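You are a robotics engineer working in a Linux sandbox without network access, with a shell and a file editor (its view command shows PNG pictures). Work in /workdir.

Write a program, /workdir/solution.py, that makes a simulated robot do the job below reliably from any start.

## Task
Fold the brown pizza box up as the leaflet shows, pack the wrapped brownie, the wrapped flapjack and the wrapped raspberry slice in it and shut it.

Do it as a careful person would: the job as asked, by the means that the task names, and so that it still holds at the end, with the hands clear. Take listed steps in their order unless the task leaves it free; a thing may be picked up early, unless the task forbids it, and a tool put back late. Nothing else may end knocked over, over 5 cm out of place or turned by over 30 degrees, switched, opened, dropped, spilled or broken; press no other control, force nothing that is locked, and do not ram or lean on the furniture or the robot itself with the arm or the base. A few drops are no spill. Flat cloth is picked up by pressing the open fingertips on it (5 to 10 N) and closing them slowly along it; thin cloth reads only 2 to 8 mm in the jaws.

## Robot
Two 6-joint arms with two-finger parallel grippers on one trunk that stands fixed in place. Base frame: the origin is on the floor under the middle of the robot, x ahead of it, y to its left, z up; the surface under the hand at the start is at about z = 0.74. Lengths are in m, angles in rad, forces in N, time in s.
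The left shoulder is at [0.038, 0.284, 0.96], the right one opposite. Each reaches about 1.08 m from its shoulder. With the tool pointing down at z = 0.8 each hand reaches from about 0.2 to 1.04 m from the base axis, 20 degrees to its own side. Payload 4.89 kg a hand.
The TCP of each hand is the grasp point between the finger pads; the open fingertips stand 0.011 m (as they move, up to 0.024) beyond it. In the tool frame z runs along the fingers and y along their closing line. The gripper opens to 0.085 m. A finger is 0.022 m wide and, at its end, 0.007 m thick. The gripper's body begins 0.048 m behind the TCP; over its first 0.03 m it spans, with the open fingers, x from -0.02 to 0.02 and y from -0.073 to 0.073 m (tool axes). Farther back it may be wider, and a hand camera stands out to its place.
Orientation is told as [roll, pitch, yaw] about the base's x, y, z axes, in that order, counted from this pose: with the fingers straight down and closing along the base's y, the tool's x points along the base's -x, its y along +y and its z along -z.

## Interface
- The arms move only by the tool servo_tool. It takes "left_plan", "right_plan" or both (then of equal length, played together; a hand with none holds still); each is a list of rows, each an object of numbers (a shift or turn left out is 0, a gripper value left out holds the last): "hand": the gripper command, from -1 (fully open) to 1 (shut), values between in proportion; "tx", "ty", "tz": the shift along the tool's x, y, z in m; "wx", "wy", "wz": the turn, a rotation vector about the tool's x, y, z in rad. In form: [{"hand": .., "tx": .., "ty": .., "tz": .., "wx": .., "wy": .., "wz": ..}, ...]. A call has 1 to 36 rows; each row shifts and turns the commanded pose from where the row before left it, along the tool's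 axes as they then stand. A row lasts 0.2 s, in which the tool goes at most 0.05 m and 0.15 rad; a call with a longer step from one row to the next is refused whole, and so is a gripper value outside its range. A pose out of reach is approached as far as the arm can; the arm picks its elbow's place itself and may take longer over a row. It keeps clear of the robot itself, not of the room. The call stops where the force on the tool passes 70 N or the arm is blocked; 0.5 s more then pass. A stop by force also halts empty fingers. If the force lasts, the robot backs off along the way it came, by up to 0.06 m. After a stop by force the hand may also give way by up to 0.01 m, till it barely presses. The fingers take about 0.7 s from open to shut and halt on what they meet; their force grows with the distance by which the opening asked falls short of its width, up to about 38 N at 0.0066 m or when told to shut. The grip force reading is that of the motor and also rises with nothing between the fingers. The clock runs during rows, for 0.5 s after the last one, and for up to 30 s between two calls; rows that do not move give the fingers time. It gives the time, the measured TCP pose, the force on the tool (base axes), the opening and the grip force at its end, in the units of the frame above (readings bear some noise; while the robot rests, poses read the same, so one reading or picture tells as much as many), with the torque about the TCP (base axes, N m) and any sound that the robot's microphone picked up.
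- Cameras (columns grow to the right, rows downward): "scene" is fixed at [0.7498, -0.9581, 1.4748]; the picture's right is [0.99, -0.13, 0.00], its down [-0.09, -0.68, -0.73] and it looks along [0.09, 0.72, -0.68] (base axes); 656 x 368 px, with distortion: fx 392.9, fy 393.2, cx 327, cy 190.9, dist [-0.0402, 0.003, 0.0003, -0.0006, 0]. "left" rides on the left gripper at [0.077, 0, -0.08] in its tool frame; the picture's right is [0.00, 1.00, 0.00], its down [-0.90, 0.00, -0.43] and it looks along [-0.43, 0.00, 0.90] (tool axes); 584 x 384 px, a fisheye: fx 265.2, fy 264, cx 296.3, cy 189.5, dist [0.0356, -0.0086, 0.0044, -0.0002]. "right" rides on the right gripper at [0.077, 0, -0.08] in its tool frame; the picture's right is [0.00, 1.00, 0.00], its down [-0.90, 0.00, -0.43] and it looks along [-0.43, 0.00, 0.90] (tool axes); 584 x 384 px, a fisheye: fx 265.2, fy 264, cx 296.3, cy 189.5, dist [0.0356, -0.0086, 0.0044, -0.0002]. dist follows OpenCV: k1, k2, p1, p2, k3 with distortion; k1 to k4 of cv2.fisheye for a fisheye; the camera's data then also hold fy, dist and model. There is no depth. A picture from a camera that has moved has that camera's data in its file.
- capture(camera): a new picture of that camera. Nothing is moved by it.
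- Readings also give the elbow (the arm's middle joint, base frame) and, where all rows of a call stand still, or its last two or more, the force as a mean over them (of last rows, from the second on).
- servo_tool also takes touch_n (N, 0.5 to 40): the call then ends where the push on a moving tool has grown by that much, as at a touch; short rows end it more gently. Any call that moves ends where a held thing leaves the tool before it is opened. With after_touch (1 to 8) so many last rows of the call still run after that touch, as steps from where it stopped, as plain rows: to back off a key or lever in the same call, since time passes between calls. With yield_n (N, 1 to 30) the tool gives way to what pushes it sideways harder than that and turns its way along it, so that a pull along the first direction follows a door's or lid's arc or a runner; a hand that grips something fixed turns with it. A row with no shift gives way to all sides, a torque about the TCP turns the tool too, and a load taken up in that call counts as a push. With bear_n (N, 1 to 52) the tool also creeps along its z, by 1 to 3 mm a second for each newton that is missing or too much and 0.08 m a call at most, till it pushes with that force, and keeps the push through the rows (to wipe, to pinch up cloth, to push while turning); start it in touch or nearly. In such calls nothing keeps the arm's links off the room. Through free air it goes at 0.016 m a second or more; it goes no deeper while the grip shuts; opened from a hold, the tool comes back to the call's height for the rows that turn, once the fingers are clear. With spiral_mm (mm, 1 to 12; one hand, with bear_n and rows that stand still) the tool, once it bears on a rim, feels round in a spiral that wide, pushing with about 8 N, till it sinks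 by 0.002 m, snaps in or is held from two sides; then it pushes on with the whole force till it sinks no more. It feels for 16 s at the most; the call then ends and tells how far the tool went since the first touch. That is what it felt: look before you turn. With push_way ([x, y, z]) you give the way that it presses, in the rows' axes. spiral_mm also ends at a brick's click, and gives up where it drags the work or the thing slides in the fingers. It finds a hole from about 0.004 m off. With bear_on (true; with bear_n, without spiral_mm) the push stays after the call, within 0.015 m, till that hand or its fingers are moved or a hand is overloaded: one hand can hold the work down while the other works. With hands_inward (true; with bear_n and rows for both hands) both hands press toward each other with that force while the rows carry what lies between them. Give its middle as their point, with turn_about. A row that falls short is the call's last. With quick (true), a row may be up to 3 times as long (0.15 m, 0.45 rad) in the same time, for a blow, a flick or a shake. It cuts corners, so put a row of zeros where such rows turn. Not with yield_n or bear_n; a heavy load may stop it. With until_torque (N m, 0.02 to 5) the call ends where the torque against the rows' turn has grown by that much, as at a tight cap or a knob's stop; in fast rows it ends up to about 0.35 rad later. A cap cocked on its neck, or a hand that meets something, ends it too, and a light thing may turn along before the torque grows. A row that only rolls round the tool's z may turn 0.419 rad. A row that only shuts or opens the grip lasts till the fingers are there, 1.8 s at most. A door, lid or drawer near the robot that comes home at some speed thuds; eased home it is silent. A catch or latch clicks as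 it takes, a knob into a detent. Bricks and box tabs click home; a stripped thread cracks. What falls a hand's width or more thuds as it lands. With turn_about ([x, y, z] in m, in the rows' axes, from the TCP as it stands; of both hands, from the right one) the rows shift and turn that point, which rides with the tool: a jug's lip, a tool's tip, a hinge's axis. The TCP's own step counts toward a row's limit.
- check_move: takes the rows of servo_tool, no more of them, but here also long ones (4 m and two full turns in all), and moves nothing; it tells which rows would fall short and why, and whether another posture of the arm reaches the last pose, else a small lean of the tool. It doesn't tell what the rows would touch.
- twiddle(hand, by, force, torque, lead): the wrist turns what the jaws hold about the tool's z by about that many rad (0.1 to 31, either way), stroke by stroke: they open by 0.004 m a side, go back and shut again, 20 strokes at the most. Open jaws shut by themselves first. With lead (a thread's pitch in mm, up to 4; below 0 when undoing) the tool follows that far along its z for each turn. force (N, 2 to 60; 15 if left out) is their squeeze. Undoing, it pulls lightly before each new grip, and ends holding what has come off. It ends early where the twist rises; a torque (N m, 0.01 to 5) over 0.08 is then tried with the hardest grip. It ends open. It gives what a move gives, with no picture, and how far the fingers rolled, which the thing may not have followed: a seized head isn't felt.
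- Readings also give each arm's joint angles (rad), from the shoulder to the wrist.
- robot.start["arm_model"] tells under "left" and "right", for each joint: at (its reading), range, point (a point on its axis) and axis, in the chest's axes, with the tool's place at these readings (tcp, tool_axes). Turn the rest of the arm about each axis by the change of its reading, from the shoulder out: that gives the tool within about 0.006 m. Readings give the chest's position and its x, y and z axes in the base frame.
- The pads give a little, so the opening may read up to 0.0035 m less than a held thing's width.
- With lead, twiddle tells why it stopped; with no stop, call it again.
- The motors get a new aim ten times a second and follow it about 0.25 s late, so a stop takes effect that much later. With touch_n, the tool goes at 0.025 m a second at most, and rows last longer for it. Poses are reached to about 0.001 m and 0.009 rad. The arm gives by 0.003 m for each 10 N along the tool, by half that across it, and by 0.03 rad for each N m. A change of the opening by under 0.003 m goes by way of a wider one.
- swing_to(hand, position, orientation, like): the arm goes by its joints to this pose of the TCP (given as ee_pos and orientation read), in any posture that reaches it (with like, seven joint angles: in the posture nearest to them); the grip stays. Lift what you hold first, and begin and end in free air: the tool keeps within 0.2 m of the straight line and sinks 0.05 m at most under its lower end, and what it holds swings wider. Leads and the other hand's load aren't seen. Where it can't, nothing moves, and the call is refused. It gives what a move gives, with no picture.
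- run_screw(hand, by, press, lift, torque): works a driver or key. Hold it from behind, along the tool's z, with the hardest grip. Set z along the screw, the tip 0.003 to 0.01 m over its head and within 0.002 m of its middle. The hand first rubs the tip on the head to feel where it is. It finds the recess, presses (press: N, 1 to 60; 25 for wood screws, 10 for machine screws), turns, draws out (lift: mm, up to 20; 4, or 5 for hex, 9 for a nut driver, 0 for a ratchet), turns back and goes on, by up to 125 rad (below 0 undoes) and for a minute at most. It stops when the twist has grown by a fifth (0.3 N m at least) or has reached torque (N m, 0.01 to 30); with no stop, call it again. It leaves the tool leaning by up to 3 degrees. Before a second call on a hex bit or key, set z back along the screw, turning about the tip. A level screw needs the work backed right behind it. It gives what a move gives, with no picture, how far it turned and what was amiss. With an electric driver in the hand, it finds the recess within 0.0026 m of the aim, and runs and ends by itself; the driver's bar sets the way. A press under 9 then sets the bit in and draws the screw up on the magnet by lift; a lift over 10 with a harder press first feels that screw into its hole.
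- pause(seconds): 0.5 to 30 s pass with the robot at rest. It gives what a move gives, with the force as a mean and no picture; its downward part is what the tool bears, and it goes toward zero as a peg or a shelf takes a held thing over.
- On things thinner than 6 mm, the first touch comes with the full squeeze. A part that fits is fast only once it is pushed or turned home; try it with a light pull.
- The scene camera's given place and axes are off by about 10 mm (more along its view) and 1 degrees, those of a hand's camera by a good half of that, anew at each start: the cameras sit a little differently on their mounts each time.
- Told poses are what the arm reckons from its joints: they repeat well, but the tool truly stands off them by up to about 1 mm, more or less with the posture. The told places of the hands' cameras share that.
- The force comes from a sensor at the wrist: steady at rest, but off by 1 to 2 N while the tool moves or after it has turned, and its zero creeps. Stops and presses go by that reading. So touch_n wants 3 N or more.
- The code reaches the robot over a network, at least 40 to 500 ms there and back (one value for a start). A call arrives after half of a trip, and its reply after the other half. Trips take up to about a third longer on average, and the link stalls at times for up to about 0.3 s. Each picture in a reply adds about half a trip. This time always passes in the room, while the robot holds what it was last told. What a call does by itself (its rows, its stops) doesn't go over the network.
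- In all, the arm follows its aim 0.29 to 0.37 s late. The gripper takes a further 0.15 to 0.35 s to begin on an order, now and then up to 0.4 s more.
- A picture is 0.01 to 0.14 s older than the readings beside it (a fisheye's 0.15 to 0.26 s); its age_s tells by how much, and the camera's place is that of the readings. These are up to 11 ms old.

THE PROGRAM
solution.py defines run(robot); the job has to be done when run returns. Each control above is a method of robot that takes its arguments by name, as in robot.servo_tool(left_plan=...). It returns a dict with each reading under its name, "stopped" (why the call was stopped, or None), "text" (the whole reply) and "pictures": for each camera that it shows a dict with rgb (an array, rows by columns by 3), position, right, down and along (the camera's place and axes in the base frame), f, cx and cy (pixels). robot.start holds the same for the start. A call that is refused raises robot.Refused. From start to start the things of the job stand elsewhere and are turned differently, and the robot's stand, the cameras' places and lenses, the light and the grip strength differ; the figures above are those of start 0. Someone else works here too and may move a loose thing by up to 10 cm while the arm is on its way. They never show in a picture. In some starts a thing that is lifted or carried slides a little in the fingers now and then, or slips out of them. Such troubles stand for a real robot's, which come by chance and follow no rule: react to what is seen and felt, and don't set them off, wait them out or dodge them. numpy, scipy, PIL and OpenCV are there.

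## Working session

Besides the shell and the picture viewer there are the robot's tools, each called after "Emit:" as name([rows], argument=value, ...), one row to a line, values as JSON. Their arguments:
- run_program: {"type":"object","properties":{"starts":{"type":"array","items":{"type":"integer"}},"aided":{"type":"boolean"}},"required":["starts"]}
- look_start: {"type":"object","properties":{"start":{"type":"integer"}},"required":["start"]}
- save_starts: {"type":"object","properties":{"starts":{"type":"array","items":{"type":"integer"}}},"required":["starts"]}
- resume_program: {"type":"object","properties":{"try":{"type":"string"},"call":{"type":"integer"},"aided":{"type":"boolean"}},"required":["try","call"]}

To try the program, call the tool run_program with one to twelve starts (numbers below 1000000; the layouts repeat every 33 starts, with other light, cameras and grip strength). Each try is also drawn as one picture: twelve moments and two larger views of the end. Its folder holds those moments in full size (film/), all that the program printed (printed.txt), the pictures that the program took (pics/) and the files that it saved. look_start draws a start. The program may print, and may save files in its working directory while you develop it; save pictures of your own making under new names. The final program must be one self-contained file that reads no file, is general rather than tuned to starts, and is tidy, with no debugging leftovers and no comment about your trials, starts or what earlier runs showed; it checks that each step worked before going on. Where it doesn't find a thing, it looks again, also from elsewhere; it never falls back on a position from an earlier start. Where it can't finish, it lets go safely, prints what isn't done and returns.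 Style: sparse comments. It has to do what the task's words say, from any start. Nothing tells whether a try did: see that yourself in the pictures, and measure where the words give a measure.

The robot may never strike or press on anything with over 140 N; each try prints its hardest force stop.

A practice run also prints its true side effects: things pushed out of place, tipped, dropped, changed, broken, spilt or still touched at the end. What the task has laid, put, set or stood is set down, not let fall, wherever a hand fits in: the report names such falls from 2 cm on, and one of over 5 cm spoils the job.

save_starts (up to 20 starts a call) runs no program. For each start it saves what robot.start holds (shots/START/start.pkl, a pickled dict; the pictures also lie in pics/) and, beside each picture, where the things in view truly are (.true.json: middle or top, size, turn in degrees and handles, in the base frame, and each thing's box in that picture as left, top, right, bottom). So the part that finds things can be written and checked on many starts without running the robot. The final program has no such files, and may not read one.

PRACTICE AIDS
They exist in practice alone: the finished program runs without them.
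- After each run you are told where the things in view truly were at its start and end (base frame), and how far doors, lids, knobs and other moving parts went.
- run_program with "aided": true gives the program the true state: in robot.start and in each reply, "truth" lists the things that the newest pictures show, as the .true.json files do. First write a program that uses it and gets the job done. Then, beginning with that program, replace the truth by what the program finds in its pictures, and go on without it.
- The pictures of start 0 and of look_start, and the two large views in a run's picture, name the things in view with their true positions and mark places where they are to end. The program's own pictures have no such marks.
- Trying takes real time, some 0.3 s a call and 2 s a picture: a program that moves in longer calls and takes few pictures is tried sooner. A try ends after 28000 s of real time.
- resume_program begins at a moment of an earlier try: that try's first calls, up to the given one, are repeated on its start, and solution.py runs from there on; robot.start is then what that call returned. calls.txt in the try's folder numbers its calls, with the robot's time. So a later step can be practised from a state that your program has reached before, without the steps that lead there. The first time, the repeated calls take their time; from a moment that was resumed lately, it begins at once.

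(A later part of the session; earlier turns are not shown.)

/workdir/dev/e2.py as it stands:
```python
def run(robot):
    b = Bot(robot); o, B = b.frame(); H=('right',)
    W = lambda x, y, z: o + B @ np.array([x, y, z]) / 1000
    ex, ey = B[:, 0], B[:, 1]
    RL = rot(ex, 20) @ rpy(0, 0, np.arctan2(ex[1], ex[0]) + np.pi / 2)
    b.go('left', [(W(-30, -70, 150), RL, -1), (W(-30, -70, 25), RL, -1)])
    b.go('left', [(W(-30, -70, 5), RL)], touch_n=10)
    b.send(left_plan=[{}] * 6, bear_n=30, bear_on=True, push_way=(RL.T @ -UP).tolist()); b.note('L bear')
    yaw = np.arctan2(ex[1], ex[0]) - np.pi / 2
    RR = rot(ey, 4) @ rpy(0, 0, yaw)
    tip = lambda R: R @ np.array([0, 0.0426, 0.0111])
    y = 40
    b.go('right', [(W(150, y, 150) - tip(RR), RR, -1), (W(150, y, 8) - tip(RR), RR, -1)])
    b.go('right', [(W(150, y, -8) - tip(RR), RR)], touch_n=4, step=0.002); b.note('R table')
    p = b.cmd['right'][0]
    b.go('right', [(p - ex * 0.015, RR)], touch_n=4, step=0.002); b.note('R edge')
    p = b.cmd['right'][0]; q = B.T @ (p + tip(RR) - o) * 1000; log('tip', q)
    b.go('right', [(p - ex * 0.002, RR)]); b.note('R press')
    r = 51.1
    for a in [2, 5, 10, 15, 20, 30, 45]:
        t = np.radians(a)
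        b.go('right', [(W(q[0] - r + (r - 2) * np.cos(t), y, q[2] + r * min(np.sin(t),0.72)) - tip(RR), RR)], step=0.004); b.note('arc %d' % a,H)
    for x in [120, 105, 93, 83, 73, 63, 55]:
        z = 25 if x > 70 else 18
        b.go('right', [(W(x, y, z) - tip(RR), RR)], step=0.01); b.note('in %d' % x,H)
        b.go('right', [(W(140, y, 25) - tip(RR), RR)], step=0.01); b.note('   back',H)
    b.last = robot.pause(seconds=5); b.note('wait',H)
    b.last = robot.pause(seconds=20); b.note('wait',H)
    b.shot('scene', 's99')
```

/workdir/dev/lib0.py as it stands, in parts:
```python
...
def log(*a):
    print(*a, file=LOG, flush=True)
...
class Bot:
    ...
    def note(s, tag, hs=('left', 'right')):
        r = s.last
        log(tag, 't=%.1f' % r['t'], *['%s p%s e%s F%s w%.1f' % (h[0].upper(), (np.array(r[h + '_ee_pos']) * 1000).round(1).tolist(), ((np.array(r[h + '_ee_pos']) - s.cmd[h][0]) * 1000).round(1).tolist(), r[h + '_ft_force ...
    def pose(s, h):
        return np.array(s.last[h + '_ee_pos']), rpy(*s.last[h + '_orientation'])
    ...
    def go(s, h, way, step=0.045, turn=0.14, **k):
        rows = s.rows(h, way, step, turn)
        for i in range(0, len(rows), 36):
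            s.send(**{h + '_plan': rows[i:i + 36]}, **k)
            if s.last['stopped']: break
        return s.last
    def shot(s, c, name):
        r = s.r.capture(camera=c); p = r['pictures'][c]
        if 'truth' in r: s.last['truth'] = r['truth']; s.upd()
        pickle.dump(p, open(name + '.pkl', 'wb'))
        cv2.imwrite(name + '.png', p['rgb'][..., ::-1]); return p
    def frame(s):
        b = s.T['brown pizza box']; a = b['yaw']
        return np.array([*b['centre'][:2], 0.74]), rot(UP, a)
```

Emit:
run_program(starts=[22], aided=true)

```text
start 22: the program ran to its end; ended at 81 s after 31 calls; force stops 0; side effects: bake box is still touched; picture: runs/011_start22/film.png
truly, at the start (base frame, m): brown pizza box middle [0.745, -0.111, 0.741], turned -179.0 degrees; wrapped brownie middle [0.742, 0.171, 0.751], turned -93.0 degrees; brown pizza box inside top [0.745, -0.113, 0.743], turned -179.0 degrees; wrapped flapjack middle [0.827, 0.169, 0.751], turned 63.0 degrees; wrapped raspberry slice middle [0.949, -0.035, 0.751], turned -70.0 degrees; brown pizza box right back ear middle [0.631, -0.236, 0.741], turned to 0.0 degrees (shut 90.0, open 0.0); brown pizza box back wall middle [0.748, -0.233, 0.741], turned to -0.0 degrees (shut 90.0, open 0.0); brown pizza box right lid wing middle [0.644, -0.356, 0.741], turned to 0.0 degrees (shut 90.0, open 0.0); brown pizza box right side middle [0.628, -0.114, 0.741], turned to 0.0 degrees (shut 90.0, open 0.0); brown pizza box inner wall middle [0.741, 0.068, 0.741], turned to 0.0 degrees (shut 90.0, open 0.0); brown pizza box lid middle [0.751, -0.35, 0.741], turned to 0.0 degrees (shut 90.0, open 0.0); brown pizza box right front ear middle [0.625, 0.009, 0.741], turned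 to -0.0 degrees (shut 90.0, open 0.0); brown pizza box wall top middle [0.742, 0.04, 0.741], turned to -0.0 degrees (shut 90.0, open 0.0); brown pizza box front wall middle [0.742, 0.011, 0.741], turned to -0.0 degrees (shut 90.0, open 0.0); brown pizza box left back ear middle [0.865, -0.23, 0.741], turned to 0.0 degrees (shut 90.0, open 0.0); brown pizza box left lid wing middle [0.858, -0.351, 0.741], turned to 0.0 degrees (shut 90.0, open 0.0)
truly, at the end (base frame, m): brown pizza box middle [0.746, -0.111, 0.741], turned -179.0 degrees; wrapped brownie middle [0.742, 0.171, 0.751], turned -93.0 degrees; brown pizza box inside top [0.746, -0.113, 0.743], turned -179.0 degrees; wrapped flapjack middle [0.827, 0.169, 0.751], turned 63.0 degrees; wrapped raspberry slice middle [0.949, -0.035, 0.751], turned -70.0 degrees; brown pizza box right side middle [0.629, -0.114, 0.741], turned to 0.0 degrees (shut 90.0, open 0.0); brown pizza box front wall middle [0.743, 0.011, 0.742], turned to 0.0 degrees (shut 90.0, open 0.0); brown pizza box wall top middle [0.742, 0.04, 0.742], turned to -0.0 degrees (shut 90.0, open 0.0); brown pizza box right back ear middle [0.632, -0.236, 0.742], turned to -0.0 degrees (shut 90.0, open 0.0); brown pizza box left front ear middle [0.86, 0.014, 0.742], turned to 0.0 degrees (shut 90.0, open 0.0); brown pizza box left side middle [0.863, -0.108, 0.741], turned to 0.0 degrees (shut 90.0, open 0.0); brown pizza box inner wall middle [0.742, 0.068, 0.742], turned to -0.0 degrees (shut 90.0, open 0.0); brown pizza box back wall middle [0.749, -0.233, 0.741], turned to 0.0 degrees (shut 90.0, open 0.0); brown pizza box right front ear middle [0.626, 0.009, 0.742], turned to 0.0 degrees (shut 90.0, open 0.0); brown pizza box right lid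 wing middle [0.644, -0.356, 0.742], turned to -0.0 degrees (shut 90.0, open 0.0); brown pizza box left back ear middle [0.866, -0.23, 0.742], turned to 0.0 degrees (shut 90.0, open 0.0)
truly, parts that move: brown pizza box right back ear turns from 90 (shut) to 0 (open) degrees: 0 at the start, 0 to 0 on the way, -0 at the end; brown pizza box back wall turns from 90 (shut) to 0 (open) degrees: -0 at the start, -0 to -0 on the way, 0 at the end; brown pizza box right lid wing turns from 90 (shut) to 0 (open) degrees: 0 at the start, 0 to 0 on the way, -0 at the end; brown pizza box right side turns from 90 (shut) to 0 (open) degrees: 0 at the start, 0 to 0 on the way, 0 at the end; brown pizza box inner wall turns from 90 (shut) to 0 (open) degrees: 0 at the start, 0 to 0 on the way, -0 at the end; brown pizza box lid turns from 90 (shut) to 0 (open) degrees: 0 at the start, 0 to 0 on the way, -0 at the end; brown pizza box right front ear turns from 90 (shut) to 0 (open) degrees: -0 at the start, -0 to -0 on the way, 0 at the end; brown pizza box wall top turns from 90 (shut) to 0 (open) degrees: -0 at the start, -0 to -0 on the way, -0 at the end
```

```bash
cd /workdir; d=$(ls -d runs/* | tail -1); cut -c1-230 $d/log.txt | sed 's/, /,/g'
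```

```text
L bear t=7.3 L p[774.7,-40.1,756.1] e[0.9,0.4,-1.0] F[-4.6,0.5,29.7] w85.7 R p[631.9,-239.4,1029.3] e[-0.7,0.0,0.8] F[0.4,0.2,0.1] w85.2 box[0.745,-0.111,0.741] -179.0 t0  
R table t=13.5 L p[774.8,-40.1,756.1] e[1.0,0.4,-1.0] F[-3.9,0.5,29.6] w85.7 R p[637.5,-153.0,754.5] e[0.1,-0.1,-0.0] F[-0.3,0.8,1.2] w85.2 box[0.745,-0.111,0.741] -179.0 t0 stopped in row 6 (right hand): the force o
R edge t=15.2 L p[774.8,-40.1,756.1] e[1.0,0.4,-1.0] F[-4.4,0.9,29.5] w85.7 R p[642.5,-152.7,754.7] e[-0.0,0.1,0.2] F[0.8,-0.2,0.9] w85.2 box[0.745,-0.111,0.741] -179.0 t0 stopped in row 5 (right hand): the force on 
tip [144.9341  40.       0.4554]
R press t=17.1 L p[774.9,-40.1,756.1] e[1.1,0.4,-1.0] F[-4.5,0.4,30.0] w85.7 R p[644.8,-153.0,754.4] e[0.3,-0.2,-0.1] F[-1.0,0.9,1.2] w85.2 box[0.745,-0.111,0.741] -179.0 t0  
arc 2 t=18.1 R p[645.1,-152.7,755.1] e[0.6,0.1,-1.2] F[-0.4,0.5,-0.6] w85.2 box[0.745,-0.111,0.741] -179.0 t0  
arc 5 t=19.1 R p[645.3,-152.8,758.0] e[0.6,-0.0,-1.0] F[0.1,0.2,-0.4] w85.2 box[0.745,-0.111,0.741] -179.0 t0  
arc 10 t=20.3 R p[646.6,-152.5,762.9] e[1.4,0.2,-0.5] F[-0.6,0.1,-0.5] w85.2 box[0.745,-0.111,0.741] -179.0 t0  
arc 15 t=21.6 R p[646.4,-153.0,766.9] e[0.2,-0.3,-0.8] F[-0.2,-0.1,-0.3] w85.2 box[0.745,-0.111,0.741] -179.0 t0  
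arc 20 t=22.8 R p[647.9,-152.9,771.5] e[0.4,-0.2,-0.5] F[0.0,0.5,-0.9] w85.2 box[0.745,-0.111,0.741] -179.0 t0  
arc 30 t=24.3 R p[651.3,-152.4,779.6] e[0.2,0.2,-0.5] F[-0.6,0.3,-0.5] w85.2 box[0.745,-0.111,0.741] -179.0 t0  
arc 45 t=26.0 R p[659.5,-152.0,789.9] e[0.6,0.5,-0.7] F[-0.3,0.2,-0.2] w85.2 box[0.746,-0.111,0.741] -179.0 t0  
in 120 t=27.2 R p[667.8,-152.5,778.5] e[0.4,-0.1,-0.5] F[-0.3,0.0,-0.3] w85.2 box[0.746,-0.111,0.741] -179.0 t0  
   back t=28.6 R p[648.0,-152.5,778.3] e[0.6,0.2,-0.7] F[0.0,0.4,-0.1] w85.2 box[0.746,-0.111,0.741] -179.0 t0  
in 105 t=30.2 R p[682.6,-152.2,778.0] e[0.2,-0.1,-1.0] F[-0.6,0.2,-0.3] w85.2 box[0.746,-0.111,0.741] -179.0 t0  
   back t=31.8 R p[648.2,-152.9,778.5] e[0.8,-0.2,-0.5] F[-0.2,-0.1,-0.4] w85.2 box[0.746,-0.111,0.741] -179.0 t0  
in 93 t=33.6 R p[695.1,-151.9,777.8] e[0.7,-0.0,-1.2] F[-0.2,0.0,-0.5] w85.2 box[0.746,-0.111,0.741] -179.0 t0  
   back t=35.4 R p[647.5,-152.5,778.4] e[0.1,0.2,-0.6] F[0.2,0.0,-0.2] w85.2 box[0.746,-0.111,0.741] -179.0 t0  
in 83 t=37.7 R p[705.0,-151.8,777.8] e[0.6,-0.1,-1.2] F[-0.6,0.2,-0.5] w85.2 box[0.746,-0.111,0.741] -179.0 t0  
   back t=39.8 R p[647.7,-152.7,778.1] e[0.3,0.0,-0.9] F[0.4,0.3,-0.4] w85.2 box[0.746,-0.111,0.741] -179.0 t0  
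in 73 t=42.0 R p[714.0,-151.6,777.7] e[-0.4,-0.1,-1.3] F[-0.7,-0.2,-0.6] w85.2 box[0.746,-0.111,0.741] -179.0 t0  
   back t=44.2 R p[647.5,-152.8,778.5] e[0.1,-0.1,-0.5] F[-0.1,0.4,-0.5] w85.2 box[0.746,-0.111,0.741] -179.0 t0  
in 63 t=46.6 R p[724.8,-151.2,771.8] e[0.4,0.2,-0.2] F[-0.9,-0.1,-0.6] w85.2 box[0.746,-0.111,0.741] -179.0 t0  
   back t=49.0 R p[648.3,-152.3,778.1] e[0.9,0.4,-0.9] F[0.0,0.3,-0.3] w85.2 box[0.746,-0.111,0.741] -179.0 t0  
in 55 t=51.7 R p[732.9,-150.8,771.5] e[0.5,0.4,-0.5] F[-0.2,0.0,-0.2] w85.2 box[0.746,-0.111,0.741] -179.0 t0  
   back t=54.3 R p[647.2,-152.9,778.6] e[-0.2,-0.2,-0.4] F[0.0,0.0,-0.5] w85.2 box[0.746,-0.111,0.741] -179.0 t0  
wait t=60.0 R p[647.9,-152.3,778.2] e[0.5,0.4,-0.8] F[0.0,-0.1,-0.7] w85.2 box[0.746,-0.111,0.741] -179.0 t0  
wait t=80.7 R p[647.9,-152.3,778.2] e[0.5,0.4,-0.8] F[0.0,0.1,-0.4] w85.2 box[0.746,-0.111,0.741] -179.0 t0  
```

```bash
cd /workdir; python3 - <<'E'
s=open('dev/e2.py').read()
a=s.index("    b.go('right', [(p - ex * 0.015"); c=s.index("    r = 51.1")
s=s[:a]+"""    b.go('right', [(p - ex * 0.006, RR)]); b.note('R near',H)
    for i in range(6):
        b.go('right', [(b.cmd['right'][0] - ex * 0.001, RR)]); b.note('R press')
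        if np.array(b.last['right_ft_force']) @ ex > 7: break
    q = B.T @ (b.cmd['right'][0] + tip(RR) - o) * 1000; log('tip', q); q[0] += 2
"""+s[c:]
open('dev/e2.py','w').write(s)
E
cat dev/lib0.py dev/e2.py > solution.py
```

```text
(no output)
```

Emit:
run_program(starts=[22], aided=true)

```text
start 22: the program ran to its end; ended at 85 s after 36 calls; force stops 0; side effects: bake box is still touched; picture: runs/012_start22/film.png
truly, at the start (base frame, m): brown pizza box middle [0.745, -0.111, 0.741], turned -179.0 degrees; wrapped brownie middle [0.742, 0.171, 0.751], turned -93.0 degrees; brown pizza box inside top [0.745, -0.113, 0.743], turned -179.0 degrees; wrapped flapjack middle [0.827, 0.169, 0.751], turned 63.0 degrees; wrapped raspberry slice middle [0.949, -0.035, 0.751], turned -70.0 degrees; brown pizza box right back ear middle [0.631, -0.236, 0.741], turned to 0.0 degrees (shut 90.0, open 0.0); brown pizza box back wall middle [0.748, -0.233, 0.741], turned to -0.0 degrees (shut 90.0, open 0.0); brown pizza box right lid wing middle [0.644, -0.356, 0.741], turned to 0.0 degrees (shut 90.0, open 0.0); brown pizza box right side middle [0.628, -0.114, 0.741], turned to 0.0 degrees (shut 90.0, open 0.0); brown pizza box inner wall middle [0.741, 0.068, 0.741], turned to 0.0 degrees (shut 90.0, open 0.0); brown pizza box lid middle [0.751, -0.35, 0.741], turned to 0.0 degrees (shut 90.0, open 0.0); brown pizza box right front ear middle [0.625, 0.009, 0.741], turned to -0.0 degrees (shut 90.0, open 0.0); brown pizza box wall top middle [0.742, 0.04, 0.741], turned to -0.0 degrees (shut 90.0, open 0.0); brown pizza box front wall middle [0.742, 0.011, 0.741], turned to -0.0 degrees (shut 90.0, open 0.0); brown pizza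 box left back ear middle [0.865, -0.23, 0.741], turned to 0.0 degrees (shut 90.0, open 0.0); brown pizza box left lid wing middle [0.858, -0.351, 0.741], turned to 0.0 degrees (shut 90.0, open 0.0)
truly, at the end (base frame, m): brown pizza box middle [0.747, -0.111, 0.741], turned -178.0 degrees; wrapped brownie middle [0.742, 0.171, 0.751], turned -93.0 degrees; brown pizza box inside top [0.747, -0.113, 0.743], turned -178.0 degrees; wrapped flapjack middle [0.827, 0.169, 0.751], turned 63.0 degrees; wrapped raspberry slice middle [0.949, -0.035, 0.751], turned -70.0 degrees; brown pizza box right side middle [0.63, -0.114, 0.741], turned to 0.0 degrees (shut 90.0, open 0.0); brown pizza box front wall middle [0.743, 0.011, 0.742], turned to 0.0 degrees (shut 90.0, open 0.0); brown pizza box wall top middle [0.743, 0.04, 0.742], turned to -0.0 degrees (shut 90.0, open 0.0); brown pizza box right back ear middle [0.633, -0.236, 0.742], turned to -0.0 degrees (shut 90.0, open 0.0); brown pizza box left front ear middle [0.86, 0.014, 0.742], turned to 0.0 degrees (shut 90.0, open 0.0); brown pizza box left side middle [0.864, -0.108, 0.741], turned to 0.0 degrees (shut 90.0, open 0.0); brown pizza box inner wall middle [0.742, 0.068, 0.742], turned to -0.0 degrees (shut 90.0, open 0.0); brown pizza box back wall middle [0.75, -0.233, 0.741], turned to 0.0 degrees (shut 90.0, open 0.0); brown pizza box right front ear middle [0.626, 0.008, 0.742], turned to 0.0 degrees (shut 90.0, open 0.0); brown pizza box right lid wing middle [0.646, -0.357, 0.742], turned to -0.0 degrees (shut 90.0, open 0.0); brown pizza box left back ear middle [0.867, -0.23, 0.742], turned to 0.0 degrees (shut 90.0, open 0.0)
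truly, parts that move: brown pizza box right back ear turns from 90 (shut) to 0 (open) degrees: 0 at the start, 0 to 0 on the way, -0 at the end; brown pizza box back wall turns from 90 (shut) to 0 (open) degrees: -0 at the start, -0 to -0 on the way, 0 at the end; brown pizza box right lid wing turns from 90 (shut) to 0 (open) degrees: 0 at the start, 0 to 0 on the way, -0 at the end; brown pizza box right side turns from 90 (shut) to 0 (open) degrees: 0 at the start, 0 to 7.8 on the way, 0 at the end; brown pizza box inner wall turns from 90 (shut) to 0 (open) degrees: 0 at the start, 0 to 0 on the way, -0 at the end; brown pizza box lid turns from 90 (shut) to 0 (open) degrees: 0 at the start, 0 to 0 on the way, -0 at the end; brown pizza box right front ear turns from 90 (shut) to 0 (open) degrees: -0 at the start, -0 to -0 on the way, 0 at the end; brown pizza box wall top turns from 90 (shut) to 0 (open) degrees: -0 at the start, -0 to -0 on the way, -0 at the end
```

```bash
cd /workdir; d=$(ls -d runs/* | tail -1); cut -c1-230 $d/log.txt | sed 's/, /,/g; s/ -179.0 t0//'
```

```text
L bear t=7.4 L p[774.7,-40.2,756.1] e[0.9,0.3,-0.9] F[-5.0,0.4,29.7] w85.7 R p[632.1,-239.2,1029.4] e[-0.5,0.2,0.9] F[0.3,-0.1,0.1] w85.2 box[0.745,-0.111,0.741]  
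R table t=13.8 L p[774.8,-40.2,756.1] e[1.0,0.3,-0.9] F[-4.3,0.6,30.0] w85.7 R p[637.6,-152.9,754.1] e[0.2,-0.0,-0.0] F[0.4,0.5,1.4] w85.2 box[0.745,-0.111,0.741] stopped in row 7 (right hand): the force on
R near t=14.8 R p[643.2,-152.8,754.4] e[-0.2,-0.0,0.3] F[-1.7,-0.1,2.0] w85.2 box[0.745,-0.111,0.741]  
R press t=15.8 L p[774.8,-40.2,756.1] e[1.0,0.3,-0.9] F[-4.3,0.4,30.0] w85.7 R p[643.6,-152.8,754.4] e[-0.8,-0.0,0.3] F[-1.1,-0.3,1.1] w85.2 box[0.745,-0.111,0.741]  
R press t=16.8 L p[774.8,-40.2,756.1] e[1.0,0.3,-0.9] F[-4.9,0.6,29.7] w85.7 R p[644.9,-152.2,754.2] e[-0.5,0.5,0.1] F[-1.0,0.1,1.1] w85.2 box[0.745,-0.111,0.741]  
R press t=18.0 L p[774.9,-40.2,756.1] e[1.1,0.3,-0.9] F[-4.8,0.4,30.4] w85.7 R p[646.0,-152.9,754.2] e[-0.4,-0.2,0.1] F[-0.6,0.3,0.9] w85.2 box[0.745,-0.111,0.741]  
R press t=19.0 L p[774.9,-40.2,756.1] e[1.1,0.3,-0.9] F[-4.6,0.6,30.2] w85.7 R p[646.3,-152.6,754.1] e[-1.1,0.1,-0.0] F[-1.6,-1.3,1.2] w85.2 box[0.746,-0.111,0.741]  
R press t=20.0 L p[774.9,-40.2,756.1] e[1.1,0.3,-0.9] F[-4.2,0.3,30.1] w85.7 R p[646.5,-152.6,754.0] e[-1.9,0.1,-0.1] F[-5.4,-1.8,1.4] w85.2 box[0.746,-0.111,0.741]  
R press t=21.0 L p[775.1,-40.2,756.1] e[1.3,0.3,-0.9] F[-3.8,0.4,29.7] w85.7 R p[646.7,-152.8,754.1] e[-2.7,-0.1,-0.0] F[-7.8,-1.2,2.5] w85.2 box[0.746,-0.111,0.741]  
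tip [138.      40.       0.0554]
arc 2 t=22.0 R p[647.3,-152.9,754.6] e[-2.2,-0.2,-1.3] F[-6.9,-1.5,-0.9] w85.2 box[0.746,-0.111,0.741]  
arc 5 t=23.0 R p[647.5,-153.0,757.1] e[-2.1,-0.3,-1.5] F[-5.2,-1.7,-1.7] w85.2 box[0.746,-0.111,0.741] -178.0 t0 RS=3.5  
arc 10 t=24.3 R p[648.1,-152.9,761.7] e[-2.1,-0.2,-1.3] F[-5.1,-1.2,-2.1] w85.2 box[0.746,-0.111,0.741] -178.0 t0 RS=7.8  
arc 15 t=25.6 R p[650.1,-152.4,767.2] e[-1.0,0.2,-0.1] F[-0.4,0.0,-0.9] w85.2 box[0.746,-0.111,0.741] -178.0 t0  
arc 20 t=27.7 R p[652.6,-152.1,770.9] e[0.2,0.5,-0.7] F[-0.3,0.2,-0.5] w85.2 box[0.746,-0.111,0.741] -178.0 t0  
arc 30 t=29.1 R p[656.4,-152.2,779.6] e[0.4,0.4,-0.1] F[-0.6,0.0,-0.6] w85.2 box[0.746,-0.111,0.741] -178.0 t0  
arc 45 t=30.7 R p[664.0,-151.9,789.4] e[0.2,0.5,-0.8] F[-0.4,-0.3,-0.9] w85.2 box[0.746,-0.111,0.741] -178.0 t0  
in 120 t=31.9 R p[667.3,-151.8,778.9] e[-0.1,0.6,-0.1] F[-0.3,-0.4,-0.1] w85.2 box[0.746,-0.111,0.741] -178.0 t0  
   back t=33.3 R p[647.8,-152.4,778.4] e[0.4,0.3,-0.6] F[-0.2,-0.5,-0.6] w85.2 box[0.746,-0.111,0.741] -178.0 t0  
in 105 t=35.0 R p[682.3,-151.8,778.2] e[-0.1,0.3,-0.8] F[0.0,-0.3,-0.6] w85.2 box[0.746,-0.111,0.741] -178.0 t0  
   back t=36.6 R p[647.6,-152.3,778.5] e[0.2,0.4,-0.5] F[0.2,0.0,-0.4] w85.2 box[0.746,-0.111,0.741] -178.0 t0  
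in 93 t=38.4 R p[695.0,-151.9,778.2] e[0.6,-0.0,-0.8] F[-0.4,-0.3,-0.8] w85.2 box[0.746,-0.111,0.741] -178.0 t0  
   back t=40.2 R p[647.5,-152.3,778.9] e[0.1,0.4,-0.1] F[-0.1,0.0,-0.4] w85.2 box[0.747,-0.111,0.741] -178.0 t0  
in 83 t=42.2 R p[704.3,-151.8,777.9] e[-0.1,-0.1,-1.1] F[-0.4,-0.5,-0.5] w85.2 box[0.747,-0.111,0.741] -178.0 t0  
   back t=44.3 R p[648.0,-152.4,778.6] e[0.6,0.3,-0.4] F[0.2,-0.3,-0.4] w85.2 box[0.747,-0.111,0.741] -178.0 t0  
in 73 t=46.5 R p[714.0,-151.2,778.6] e[-0.4,0.3,-0.4] F[-0.5,0.2,-0.7] w85.2 box[0.747,-0.111,0.741] -178.0 t0  
   back t=48.7 R p[647.4,-152.3,778.7] e[-0.0,0.4,-0.3] F[-0.1,-0.1,-0.3] w85.2 box[0.747,-0.111,0.741] -178.0 t0  
in 63 t=51.1 R p[723.8,-151.3,771.7] e[-0.6,0.1,-0.3] F[0.0,0.3,-0.5] w85.2 box[0.747,-0.111,0.741] -178.0 t0  
   back t=53.5 R p[647.5,-152.6,778.9] e[0.1,0.1,-0.1] F[0.0,0.0,-0.9] w85.2 box[0.747,-0.111,0.741] -178.0 t0  
in 55 t=56.2 R p[732.3,-150.8,771.3] e[-0.1,0.4,-0.7] F[-0.7,-0.2,-0.3] w85.2 box[0.747,-0.111,0.741] -178.0 t0  
   back t=58.8 R p[647.6,-152.5,778.4] e[0.2,0.2,-0.6] F[0.1,-0.4,-0.3] w85.2 box[0.747,-0.111,0.741] -178.0 t0  
wait t=64.5 R p[647.5,-152.8,778.4] e[0.1,-0.1,-0.6] F[0.1,-0.3,-0.9] w85.2 box[0.747,-0.111,0.741] -178.0 t0  
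wait t=85.1 R p[647.5,-152.8,778.4] e[0.1,-0.1,-0.6] F[-0.2,0.0,0.0] w85.2 box[0.747,-0.111,0.741] -178.0 t0  
```

```bash
cd /workdir; python3 - <<'E'
s=open('dev/e2.py').read()
s=s.replace("bear_n=30","bear_n=45")
a=s.index("    b.go('right', [(p - ex * 0.006"); c=s.index("    for x in [120")
s=s[:a]+"""    b.go('right', [(p - ex * 0.012, RR)]); b.note('R near',H)
    for i in range(6):
        b.go('right', [(b.cmd['right'][0] - ex * 0.0015, RR)]); b.note('R press',H)
        if np.array(b.last['right_ft_force']) @ ex > 15: break
    q = B.T @ (b.pose('right')[0] + tip(RR) - o) * 1000; qc = B.T @ (b.cmd['right'][0] + tip(RR) - o) * 1000; log('tip', q, qc)
    r = 51.1; pen = q[0] - qc[0]
    def arc(a):
        t = np.radians(a)
        return (W(q[0] - r + (r - pen) * np.cos(t) , y, 1.5 + (r - pen) * np.sin(t) - 1.0*np.cos(t)) - tip(RR), RR)
    b.go('right', [arc(a) for a in (4,8,12,16,20)]); b.note('arc20',H)
    b.go('right', [arc(a) for a in (25,30)]); b.note('arc30',H)
    b.go('right', [arc(a) for a in (35,40)]); b.note('arc40',H)
    b.go('right', [(W(150,y,35)-tip(RR),RR),(W(150,y,8)-tip(RR),RR)]); b.note('release',H)
"""+s[c:]
s=s.replace("z = 25 if x > 70 else 18","z = 18").replace("W(140, y, 25)","W(145, y, 18)").replace("[120, 105, 93, 83, 73, 63, 55]","[110, 100, 93, 85, 75, 65, 55]")
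open('dev/e2.py','w').write(s)
E
cat dev/lib0.py dev/e2.py > solution.py
```

```text
(no output)
```

Emit:
run_program(starts=[22], aided=true)

```text
start 22: the program ran to its end; ended at 81 s after 31 calls; force stops 0; side effects: bake box is still touched; picture: runs/013_start22/film.png
truly, at the start (base frame, m): brown pizza box middle [0.745, -0.111, 0.741], turned -179.0 degrees; wrapped brownie middle [0.742, 0.171, 0.751], turned -93.0 degrees; brown pizza box inside top [0.745, -0.113, 0.743], turned -179.0 degrees; wrapped flapjack middle [0.827, 0.169, 0.751], turned 63.0 degrees; wrapped raspberry slice middle [0.949, -0.035, 0.751], turned -70.0 degrees; brown pizza box right back ear middle [0.631, -0.236, 0.741], turned to 0.0 degrees (shut 90.0, open 0.0); brown pizza box back wall middle [0.748, -0.233, 0.741], turned to -0.0 degrees (shut 90.0, open 0.0); brown pizza box right lid wing middle [0.644, -0.356, 0.741], turned to 0.0 degrees (shut 90.0, open 0.0); brown pizza box right side middle [0.628, -0.114, 0.741], turned to 0.0 degrees (shut 90.0, open 0.0); brown pizza box inner wall middle [0.741, 0.068, 0.741], turned to 0.0 degrees (shut 90.0, open 0.0); brown pizza box lid middle [0.751, -0.35, 0.741], turned to 0.0 degrees (shut 90.0, open 0.0); brown pizza box right front ear middle [0.625, 0.009, 0.741], turned to -0.0 degrees (shut 90.0, open 0.0); brown pizza box wall top middle [0.742, 0.04, 0.741], turned to -0.0 degrees (shut 90.0, open 0.0); brown pizza box front wall middle [0.742, 0.011, 0.741], turned to -0.0 degrees (shut 90.0, open 0.0); brown pizza box left back ear middle [0.865, -0.23, 0.741], turned to 0.0 degrees (shut 90.0, open 0.0); brown pizza box left lid wing middle [0.858, -0.351, 0.741],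 turned to 0.0 degrees (shut 90.0, open 0.0)
truly, at the end (base frame, m): brown pizza box middle [0.761, -0.11, 0.741], turned -176.0 degrees; wrapped brownie middle [0.742, 0.171, 0.751], turned -93.0 degrees; brown pizza box inside top [0.761, -0.112, 0.743], turned -176.0 degrees; wrapped flapjack middle [0.827, 0.169, 0.751], turned 63.0 degrees; wrapped raspberry slice middle [0.949, -0.035, 0.751], turned -70.0 degrees; brown pizza box right side middle [0.645, -0.118, 0.748], turned to 14.8 degrees (shut 90.0, open 0.0); brown pizza box front wall middle [0.752, 0.012, 0.742], turned to 0.1 degrees (shut 90.0, open 0.0); brown pizza box wall top middle [0.75, 0.041, 0.742], turned to -0.0 degrees (shut 90.0, open 0.0); brown pizza box right back ear middle [0.654, -0.24, 0.748], turned to 0.0 degrees (shut 90.0, open 0.0); brown pizza box left front ear middle [0.869, 0.021, 0.742], turned to 0.3 degrees (shut 90.0, open 0.0); brown pizza box inner wall middle [0.748, 0.069, 0.742], turned to -0.0 degrees (shut 90.0, open 0.0); brown pizza box left side middle [0.878, -0.102, 0.742], turned to 0.3 degrees (shut 90.0, open 0.0); brown pizza box right front ear middle [0.636, 0.004, 0.748], turned to 0.0 degrees (shut 90.0, open 0.0); brown pizza box back wall middle [0.77, -0.232, 0.741], turned to 0.0 degrees (shut 90.0, open 0.0); brown pizza box right lid wing middle [0.671, -0.36, 0.742], turned to 0.1 degrees (shut 90.0, open 0.0); brown pizza box left back ear middle [0.886, -0.223, 0.742], turned to 0.0 degrees (shut 90.0, open 0.0)
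truly, parts that move: brown pizza box right back ear turns from 90 (shut) to 0 (open) degrees: 0 at the start, 0 to 0 on the way, 0 at the end; brown pizza box back wall turns from 90 (shut) to 0 (open) degrees: -0 at the start, -0 to -0 on the way, 0 at the end; brown pizza box right lid wing turns from 90 (shut) to 0 (open) degrees: 0 at the start, 0 to 0.1 on the way, 0.1 at the end; brown pizza box right side turns from 90 (shut) to 0 (open) degrees: 0 at the start, 0 to 37.2 on the way, 14.8 at the end; brown pizza box inner wall turns from 90 (shut) to 0 (open) degrees: 0 at the start, 0 to 0 on the way, -0 at the end; brown pizza box lid turns from 90 (shut) to 0 (open) degrees: 0 at the start, 0 to 0 on the way, -0 at the end; brown pizza box right front ear turns from 90 (shut) to 0 (open) degrees: -0 at the start, -0 to -0 on the way, 0 at the end; brown pizza box wall top turns from 90 (shut) to 0 (open) degrees: -0 at the start, -0 to -0 on the way, -0 at the end
```

```bash
cd /workdir; d=$(ls -d runs/* | tail -1); cut -c1-230 $d/log.txt | sed 's/, /,/g; s/ -179.0 t0//'
```

```text
L bear t=7.3 L p[774.8,-40.1,756.0] e[1.0,0.4,-1.1] F[-8.7,1.8,44.9] w85.7 R p[631.5,-239.3,1029.6] e[-1.1,0.1,1.1] F[0.4,0.2,0.1] w85.2 box[0.745,-0.111,0.741]  
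R table t=14.2 L p[775.0,-40.2,755.9] e[1.2,0.3,-1.2] F[-8.3,1.7,45.3] w85.7 R p[638.3,-153.0,754.4] e[0.9,-0.1,-0.0] F[0.6,0.0,1.4] w85.2 box[0.746,-0.111,0.741] stopped in row 6 (right hand): the force on
R near t=15.2 R p[647.0,-152.7,754.2] e[-2.4,-0.0,-0.2] F[-7.9,0.0,1.2] w85.2 box[0.746,-0.111,0.741]  
R press t=16.3 R p[648.1,-153.1,753.9] e[-2.8,-0.5,-0.5] F[-10.5,-2.1,0.9] w85.7 box[0.747,-0.111,0.741] -178.0 t0  
R press t=17.3 R p[648.7,-153.5,754.1] e[-3.7,-0.9,-0.3] F[-11.5,-1.9,1.6] w85.7 box[0.747,-0.111,0.741] -178.0 t0  
R press t=18.3 R p[650.1,-153.6,753.9] e[-3.8,-1.0,-0.5] F[-14.0,-3.3,2.5] w85.7 box[0.748,-0.111,0.741] -178.0 t0  
R press t=19.3 R p[651.0,-153.6,753.5] e[-4.4,-1.0,-0.9] F[-15.4,-5.9,3.5] w85.7 box[0.749,-0.111,0.741] -178.0 t0  
tip [136.4511  40.953   -0.5446] [132.      40.       0.3554]
arc20 t=21.1 R p[653.8,-153.8,767.7] e[-4.4,-1.3,-2.9] F[-13.9,-5.1,-1.7] w85.7 box[0.75,-0.111,0.741] -178.0 t0 RS=15.8  
arc30 t=22.3 R p[657.6,-153.7,776.3] e[-4.1,-1.2,-1.7] F[-13.9,-5.0,0.5] w85.7 box[0.75,-0.111,0.741] -178.0 t0 RS=26.5  
arc40 t=23.5 R p[662.7,-153.7,784.3] e[-3.6,-1.3,-0.5] F[-12.4,-4.9,3.0] w85.7 box[0.75,-0.111,0.741] -178.0 t0 RS=37.2  
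release t=24.7 R p[638.2,-152.9,761.7] e[0.8,-0.0,-0.3] F[0.4,-0.3,0.5] w85.2 box[0.75,-0.111,0.741] -178.0 t0 RS=13.2  
in 110 t=26.5 R p[670.4,-154.3,773.2] e[-7.0,-2.1,1.2] F[-23.9,-8.2,8.0] w85.7 box[0.762,-0.109,0.741] -175.0 t0 RS=23.3  
   back t=28.2 R p[643.1,-152.8,771.6] e[0.7,-0.0,-0.4] F[0.7,-0.3,0.1] w85.2 box[0.762,-0.109,0.741] -175.0 t0 RS=14.9  
in 100 t=30.0 R p[688.2,-152.0,771.8] e[0.8,0.0,-0.2] F[-0.4,-0.2,-0.1] w85.2 box[0.762,-0.109,0.741] -176.0 t0 RS=14.9  
   back t=31.8 R p[643.1,-152.6,772.2] e[0.7,0.2,0.2] F[0.5,-0.1,-0.2] w85.2 box[0.762,-0.109,0.741] -176.0 t0 RS=14.9  
in 93 t=33.8 R p[694.4,-151.6,771.3] e[-0.0,0.3,-0.7] F[0.1,0.0,-0.1] w85.2 box[0.762,-0.109,0.741] -176.0 t0 RS=14.8  
   back t=35.8 R p[642.9,-152.6,771.5] e[0.5,0.2,-0.5] F[0.9,0.0,0.2] w85.2 box[0.762,-0.109,0.741] -176.0 t0 RS=14.8  
in 85 t=37.8 R p[703.1,-151.4,771.6] e[0.7,0.3,-0.4] F[0.1,-0.1,0.0] w85.2 box[0.762,-0.109,0.741] -176.0 t0 RS=14.8  
   back t=39.8 R p[643.1,-152.6,772.2] e[0.7,0.2,0.2] F[0.8,-0.1,-0.1] w85.2 box[0.762,-0.109,0.741] -176.0 t0 RS=14.8  
in 75 t=42.0 R p[712.7,-151.4,771.1] e[0.3,0.2,-0.9] F[0.0,-0.6,-0.2] w85.2 box[0.762,-0.109,0.741] -176.0 t0 RS=14.8  
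   back t=44.2 R p[642.8,-152.7,771.7] e[0.4,0.1,-0.3] F[0.6,-0.4,0.0] w85.2 box[0.762,-0.109,0.741] -176.0 t0 RS=14.8  
in 65 t=46.7 R p[722.8,-151.1,771.7] e[0.4,0.3,-0.3] F[-0.1,-0.3,0.0] w85.2 box[0.762,-0.11,0.741] -176.0 t0 RS=14.8  
   back t=49.4 R p[642.7,-152.6,771.1] e[0.3,0.2,-0.9] F[0.5,-0.1,-0.7] w85.2 box[0.762,-0.11,0.741] -176.0 t0 RS=14.8  
in 55 t=52.0 R p[732.6,-150.5,771.1] e[0.2,0.7,-0.9] F[-0.2,-0.2,-0.5] w85.2 box[0.762,-0.11,0.741] -176.0 t0 RS=14.8  
   back t=54.6 R p[642.7,-152.7,771.5] e[0.3,0.1,-0.5] F[0.4,0.1,-0.1] w85.2 box[0.761,-0.11,0.741] -176.0 t0 RS=14.8  
wait t=60.3 R p[643.0,-152.8,771.4] e[0.6,-0.0,-0.6] F[0.4,-0.4,-0.1] w85.2 box[0.761,-0.11,0.741] -176.0 t0 RS=14.8  
wait t=81.0 R p[643.0,-152.8,771.4] e[0.6,-0.0,-0.6] F[0.5,-0.3,-0.3] w85.2 box[0.761,-0.11,0.741] -176.0 t0 RS=14.8  
```

```bash
cd /workdir; python3 - <<'E'
s=open('dev/e2.py').read()
s=s.replace("W(-30, -70,","W(-45, -60,").replace("y = 40","y = 10")
a=s.index("    b.go('right', [arc(a) for a in (4,8"); c=s.index("    b.last = robot.pause(seconds=5)")
s=s[:a]+"""    b.go('right', [arc(a) for a in range(4,53,4)]); b.note('arc52',H)
    b.go('right', [(W(150,y,42)-tip(RR),RR),(W(150,y,8)-tip(RR),RR)]); b.note('release',H)
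    ang = lambda: b.T['brown pizza box right side']['now']
    def push(a):
        t = np.radians(a)
        if a <= 86: x, z = 51.1*np.cos(t) + 1.5*np.sin(t) - 1.5, 51.1*np.sin(t) - 1.5*np.cos(t) - 10
        else: x, z = 41*np.cos(t) + 1.5*np.sin(t) - 1.0, 41*np.sin(t) - 1.5*np.cos(t)
        return (W(91.5 + x, y, 1.5 + z) - tip(RR), RR)
    for top in (70, 90, 105, 120, 120, 135, 150):
        o, B = b.frame()
        a0 = ang() - 6
        b.go('right', [push(a) for a in np.linspace(a0, top, int((top-a0)/6)+1)]); b.note('to %d' % top, H)
        b.go('right', [push(a) for a in np.linspace(top, top-12, 3)]); b.note('   -12', H)
        b.go('right', [push(a) for a in np.linspace(top-12, top-50, 7)]); b.note('   back', H)
"""+s[c:]
open('dev/e2.py','w').write(s)
E
cat dev/lib0.py dev/e2.py > solution.py
```

```text
(no output)
```

Emit:
run_program(starts=[22], aided=true)

```text
start 22: the program ran to its end; ended at 98 s after 36 calls; force stops 0; side effects: bake box is still touched; bake box right side is still touched; bake box left side is still touched; picture: runs/014_start22/film.png
truly, at the start (base frame, m): brown pizza box middle [0.745, -0.111, 0.741], turned -179.0 degrees; wrapped brownie middle [0.742, 0.171, 0.751], turned -93.0 degrees; brown pizza box inside top [0.745, -0.113, 0.743], turned -179.0 degrees; wrapped flapjack middle [0.827, 0.169, 0.751], turned 63.0 degrees; wrapped raspberry slice middle [0.949, -0.035, 0.751], turned -70.0 degrees; brown pizza box right back ear middle [0.631, -0.236, 0.741], turned to 0.0 degrees (shut 90.0, open 0.0); brown pizza box back wall middle [0.748, -0.233, 0.741], turned to -0.0 degrees (shut 90.0, open 0.0); brown pizza box right lid wing middle [0.644, -0.356, 0.741],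 turned to 0.0 degrees (shut 90.0, open 0.0); brown pizza box right side middle [0.628, -0.114, 0.741], turned to 0.0 degrees (shut 90.0, open 0.0); brown pizza box inner wall middle [0.741, 0.068, 0.741], turned to 0.0 degrees (shut 90.0, open 0.0); brown pizza box lid middle [0.751, -0.35, 0.741], turned to 0.0 degrees (shut 90.0, open 0.0); brown pizza box right front ear middle [0.625, 0.009, 0.741], turned to -0.0 degrees (shut 90.0, open 0.0); brown pizza box wall top middle [0.742, 0.04, 0.741], turned to -0.0 degrees (shut 90.0, open 0.0); brown pizza box front wall middle [0.742, 0.011, 0.741], turned to -0.0 degrees (shut 90.0, open 0.0); brown pizza box left back ear middle [0.865, -0.23, 0.741], turned to 0.0 degrees (shut 90.0, open 0.0); brown pizza box left lid wing middle [0.858, -0.351, 0.741], turned to 0.0 degrees (shut 90.0, open 0.0)
truly, at the end (base frame, m): brown pizza box middle [0.751, -0.111, 0.741], turned -178.0 degrees; wrapped brownie middle [0.742, 0.171, 0.751], turned -93.0 degrees; brown pizza box inside top [0.751, -0.113, 0.743], turned -178.0 degrees; wrapped flapjack middle [0.827, 0.169, 0.751], turned 63.0 degrees; wrapped raspberry slice middle [0.949, -0.035, 0.751], turned -70.0 degrees; brown pizza box right side middle [0.664, -0.114, 0.767], turned to 100.5 degrees (shut 90.0, open 0.0); brown pizza box front wall middle [0.747, 0.011, 0.742], turned to 0.1 degrees (shut 90.0, open 0.0); brown pizza box left side middle [0.868, -0.107, 0.741], turned to 0.1 degrees (shut 90.0, open 0.0); brown pizza box left front ear middle [0.864, 0.015, 0.742], turned to 0.1 degrees (shut 90.0, open 0.0); brown pizza box wall top middle [0.746, 0.04, 0.742], turned to -0.0 degrees (shut 90.0, open 0.0); brown pizza box right back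 ear middle [0.666, -0.235, 0.767], turned to -5.3 degrees (shut 90.0, open 0.0); brown pizza box inner wall middle [0.745, 0.068, 0.742], turned to -0.0 degrees (shut 90.0, open 0.0); brown pizza box back wall middle [0.755, -0.233, 0.741], turned to 0.0 degrees (shut 90.0, open 0.0); brown pizza box right front ear middle [0.658, 0.008, 0.767], turned to -5.4 degrees (shut 90.0, open 0.0); brown pizza box left back ear middle [0.872, -0.229, 0.742], turned to 0.0 degrees (shut 90.0, open 0.0); brown pizza box lid middle [0.759, -0.35, 0.742], turned to -0.0 degrees (shut 90.0, open 0.0)
truly, parts that move: brown pizza box right back ear turns from 90 (shut) to 0 (open) degrees: 0 at the start, -14.4 to 0 on the way, -5.3 at the end; brown pizza box back wall turns from 90 (shut) to 0 (open) degrees: -0 at the start, -0 to -0 on the way, 0 at the end; brown pizza box right lid wing turns from 90 (shut) to 0 (open) degrees: 0 at the start, 0 to 0 on the way, -0 at the end; brown pizza box right side turns from 90 (shut) to 0 (open) degrees: 0 at the start, 0 to 142.4 on the way, 100.5 at the end; brown pizza box inner wall turns from 90 (shut) to 0 (open) degrees: 0 at the start, 0 to 0 on the way, -0 at the end; brown pizza box lid turns from 90 (shut) to 0 (open) degrees: 0 at the start, 0 to 0 on the way, -0 at the end; brown pizza box right front ear turns from 90 (shut) to 0 (open) degrees: -0 at the start, -14.5 to -0 on the way, -5.4 at the end; brown pizza box wall top turns from 90 (shut) to 0 (open) degrees: -0 at the start, -0 to -0 on the way, -0 at the end
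```

```bash
cd /workdir; d=$(ls -d runs/* | tail -1); cut -c1-230 $d/log.txt | sed 's/, /,/g; s/ -179.0 t0//'
```

```text
L bear t=7.4 L p[789.5,-50.3,756.0] e[0.6,-0.1,-1.0] F[-11.3,2.9,44.1] w86.0 R p[631.5,-239.3,1029.7] e[-1.1,0.1,1.2] F[0.4,0.0,0.1] w85.2 box[0.745,-0.111,0.741]  
R table t=14.2 L p[789.9,-50.4,756.0] e[1.0,-0.2,-1.0] F[-9.6,2.4,43.8] w86.0 R p[637.2,-123.0,754.7] e[0.3,-0.1,-0.0] F[0.0,0.4,0.6] w85.2 box[0.746,-0.111,0.741] stopped in row 6 (right hand): the force o
R near t=15.3 R p[646.6,-123.2,754.0] e[-2.3,-0.5,-0.7] F[-9.5,-1.1,1.4] w85.7 box[0.746,-0.111,0.741]  
R press t=16.3 R p[647.6,-123.5,754.0] e[-2.8,-0.8,-0.7] F[-11.0,-1.8,0.6] w85.7 box[0.747,-0.111,0.741] -178.0 t0  
R press t=17.3 R p[648.0,-123.5,754.2] e[-3.9,-0.9,-0.5] F[-13.0,-3.9,1.1] w85.7 box[0.748,-0.111,0.741] -178.0 t0  
R press t=18.3 R p[649.1,-123.8,753.7] e[-4.3,-1.2,-1.0] F[-14.2,-3.3,1.4] w85.7 box[0.748,-0.111,0.741] -178.0 t0  
R press t=19.3 R p[650.2,-123.6,753.8] e[-4.7,-1.0,-0.9] F[-16.4,-5.9,1.9] w85.7 box[0.749,-0.111,0.741] -178.0 t0  
tip [136.7274  10.9436  -0.2446] [132.      10.       0.6554]
arc52 t=22.7 R p[670.2,-123.2,793.2] e[-2.5,-0.9,1.7] F[-11.3,-5.0,6.0] w85.7 box[0.75,-0.111,0.741] -178.0 t0 RS=50.9  
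release t=24.0 R p[637.4,-122.3,761.8] e[0.5,0.6,-0.2] F[-0.1,-0.3,0.4] w85.2 box[0.75,-0.111,0.741] -178.0 t0 RS=21.5  
to 70 t=26.9 R p[682.1,-124.0,792.3] e[-1.1,0.1,-0.7] F[-4.5,-0.9,-0.5] w85.2 box[0.75,-0.111,0.741] -178.0 t0 RS=68.2  
   -12 t=28.3 R p[674.0,-124.3,787.9] e[0.2,0.1,-0.2] F[-1.7,-0.6,-0.9] w85.2 box[0.75,-0.111,0.741] -178.0 t0 RS=57.9  
   back t=30.5 R p[653.8,-125.1,761.4] e[0.2,0.0,-0.2] F[0.5,-0.3,0.3] w85.2 box[0.751,-0.111,0.741] -178.0 t0 RS=32.7  
to 90 t=33.5 R p[700.5,-123.4,795.5] e[-0.6,0.1,-1.0] F[-4.3,-0.3,-1.1] w85.2 box[0.751,-0.111,0.741] -178.0 t0 RS=90.4  
   -12 t=35.0 R p[690.8,-123.8,794.8] e[-0.2,0.0,-0.4] F[-1.4,-0.7,-0.5] w85.2 box[0.751,-0.111,0.741] -178.0 t0 RS=78.7  
   back t=37.2 R p[663.8,-124.8,776.8] e[0.8,0.0,-0.4] F[0.3,0.0,0.1] w85.2 box[0.751,-0.111,0.741] -178.0 t0 RS=44.9  
to 105 t=40.4 R p[711.2,-123.0,794.3] e[-0.6,0.1,-1.2] F[-4.8,-0.6,-1.6] w85.2 box[0.751,-0.111,0.741] -178.0 t0 RS=105.1  
   -12 t=41.8 R p[703.7,-123.6,795.9] e[0.4,-0.2,-0.7] F[-2.2,0.8,-1.6] w85.2 box[0.751,-0.111,0.741] -178.0 t0 RS=94.7  
   back t=44.0 R p[672.9,-124.7,786.0] e[0.3,-0.2,-0.5] F[0.0,0.2,-0.8] w85.2 box[0.751,-0.111,0.741] -178.0 t0 RS=56.4  
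to 120 t=47.3 R p[721.7,-122.7,791.3] e[-0.1,0.1,-0.5] F[-4.9,-0.3,-0.3] w85.2 box[0.751,-0.111,0.741] -178.0 t0 RS=119.9  
   -12 t=48.7 R p[714.1,-123.2,795.1] e[0.2,-0.2,0.1] F[-2.2,-0.7,-0.4] w85.2 box[0.751,-0.111,0.741] -178.0 t0 RS=108.7  
   back t=50.9 R p[684.3,-124.0,792.6] e[0.1,0.1,-0.4] F[-0.1,-0.4,-0.4] w85.2 box[0.751,-0.111,0.741] -178.0 t0 RS=71.1  
to 120 t=53.7 R p[721.9,-122.9,791.6] e[0.1,-0.1,-0.2] F[-4.0,-0.2,0.6] w85.2 box[0.751,-0.111,0.741] -178.0 t0 RS=119.9  
   -12 t=55.1 R p[714.8,-123.1,794.8] e[0.9,-0.1,-0.2] F[-1.7,-0.4,-1.0] w85.2 box[0.751,-0.111,0.741] -178.0 t0 RS=109.3  
   back t=57.4 R p[684.7,-123.3,792.9] e[0.5,0.8,-0.1] F[0.0,-0.4,-0.1] w85.2 box[0.751,-0.111,0.741] -178.0 t0 RS=71.3  
to 135 t=60.6 R p[729.9,-122.2,786.2] e[-0.6,0.2,0.6] F[-3.8,-1.3,1.3] w85.2 box[0.751,-0.111,0.741] -178.0 t0 RS=133.2  
   -12 t=62.0 R p[723.8,-122.4,791.2] e[0.1,0.3,0.5] F[-0.9,-1.5,1.9] w85.2 box[0.751,-0.111,0.741] -178.0 t0 RS=122.7  
   back t=64.2 R p[697.3,-123.5,796.5] e[0.1,0.1,0.2] F[-1.1,-0.9,-0.4] w85.2 box[0.751,-0.111,0.741] -178.0 t0 RS=86.2  
to 150 t=67.4 R p[735.1,-122.2,780.7] e[-2.3,0.0,3.4] F[-9.3,-1.2,9.1] w85.7 box[0.751,-0.111,0.741] -178.0 t0 RS=142.4 RBE=-14.4 RFE=-14.5  
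   -12 t=68.9 R p[732.2,-122.6,784.5] e[0.1,-0.2,0.4] F[-2.5,-0.9,1.0] w85.2 box[0.751,-0.111,0.741] -178.0 t0 RS=137.2 RBE=-8.4 RFE=-8.4  
   back t=71.1 R p[708.1,-123.0,795.8] e[-0.2,0.2,-0.4] F[-0.3,0.3,0.0] w85.2 box[0.751,-0.111,0.741] -178.0 t0 RS=100.5 RBE=-5.4 RFE=-5.4  
wait t=76.8 R p[708.1,-123.1,795.8] e[-0.2,0.1,-0.4] F[-0.4,0.2,-0.2] w85.2 box[0.751,-0.111,0.741] -178.0 t0 RS=100.5 RBE=-5.4 RFE=-5.4  
wait t=97.5 R p[708.2,-123.1,795.8] e[-0.1,0.1,-0.4] F[-0.6,0.2,0.1] w85.2 box[0.751,-0.111,0.741] -178.0 t0 RS=100.5 RBE=-5.3 RFE=-5.4  
```

```bash
cd /workdir; python3 - <<'E'
s=open('dev/e2.py').read()
a=s.index("    for top in (70"); 
s=s[:a]+"""    for top, hold in ((70,0),(90,0),(90,0),(90,0),(90,10),(90,30),(110,0),(120,0),(130,0),(130,0),(130,10),(140,0),(150,0),(160,0),(170,0)):
        o, B = b.frame()
        a0 = ang() - 6
        b.go('right', [push(a) for a in np.linspace(a0, top, int((top-a0)/8)+1)]); b.note('to %d' % top, H)
        if hold: b.last = robot.pause(seconds=hold); b.note('  held %d' % hold, H)
        b.go('right', [push(a) for a in np.linspace(top, max(top-75,20), 9)]); b.note('   back', H)
    b.last = robot.pause(seconds=30); b.note('wait',H)
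    b.shot('scene', 's99')
"""
open('dev/e2.py','w').write(s)
E
cat dev/lib0.py dev/e2.py > solution.py
```

```text
(no output)
```

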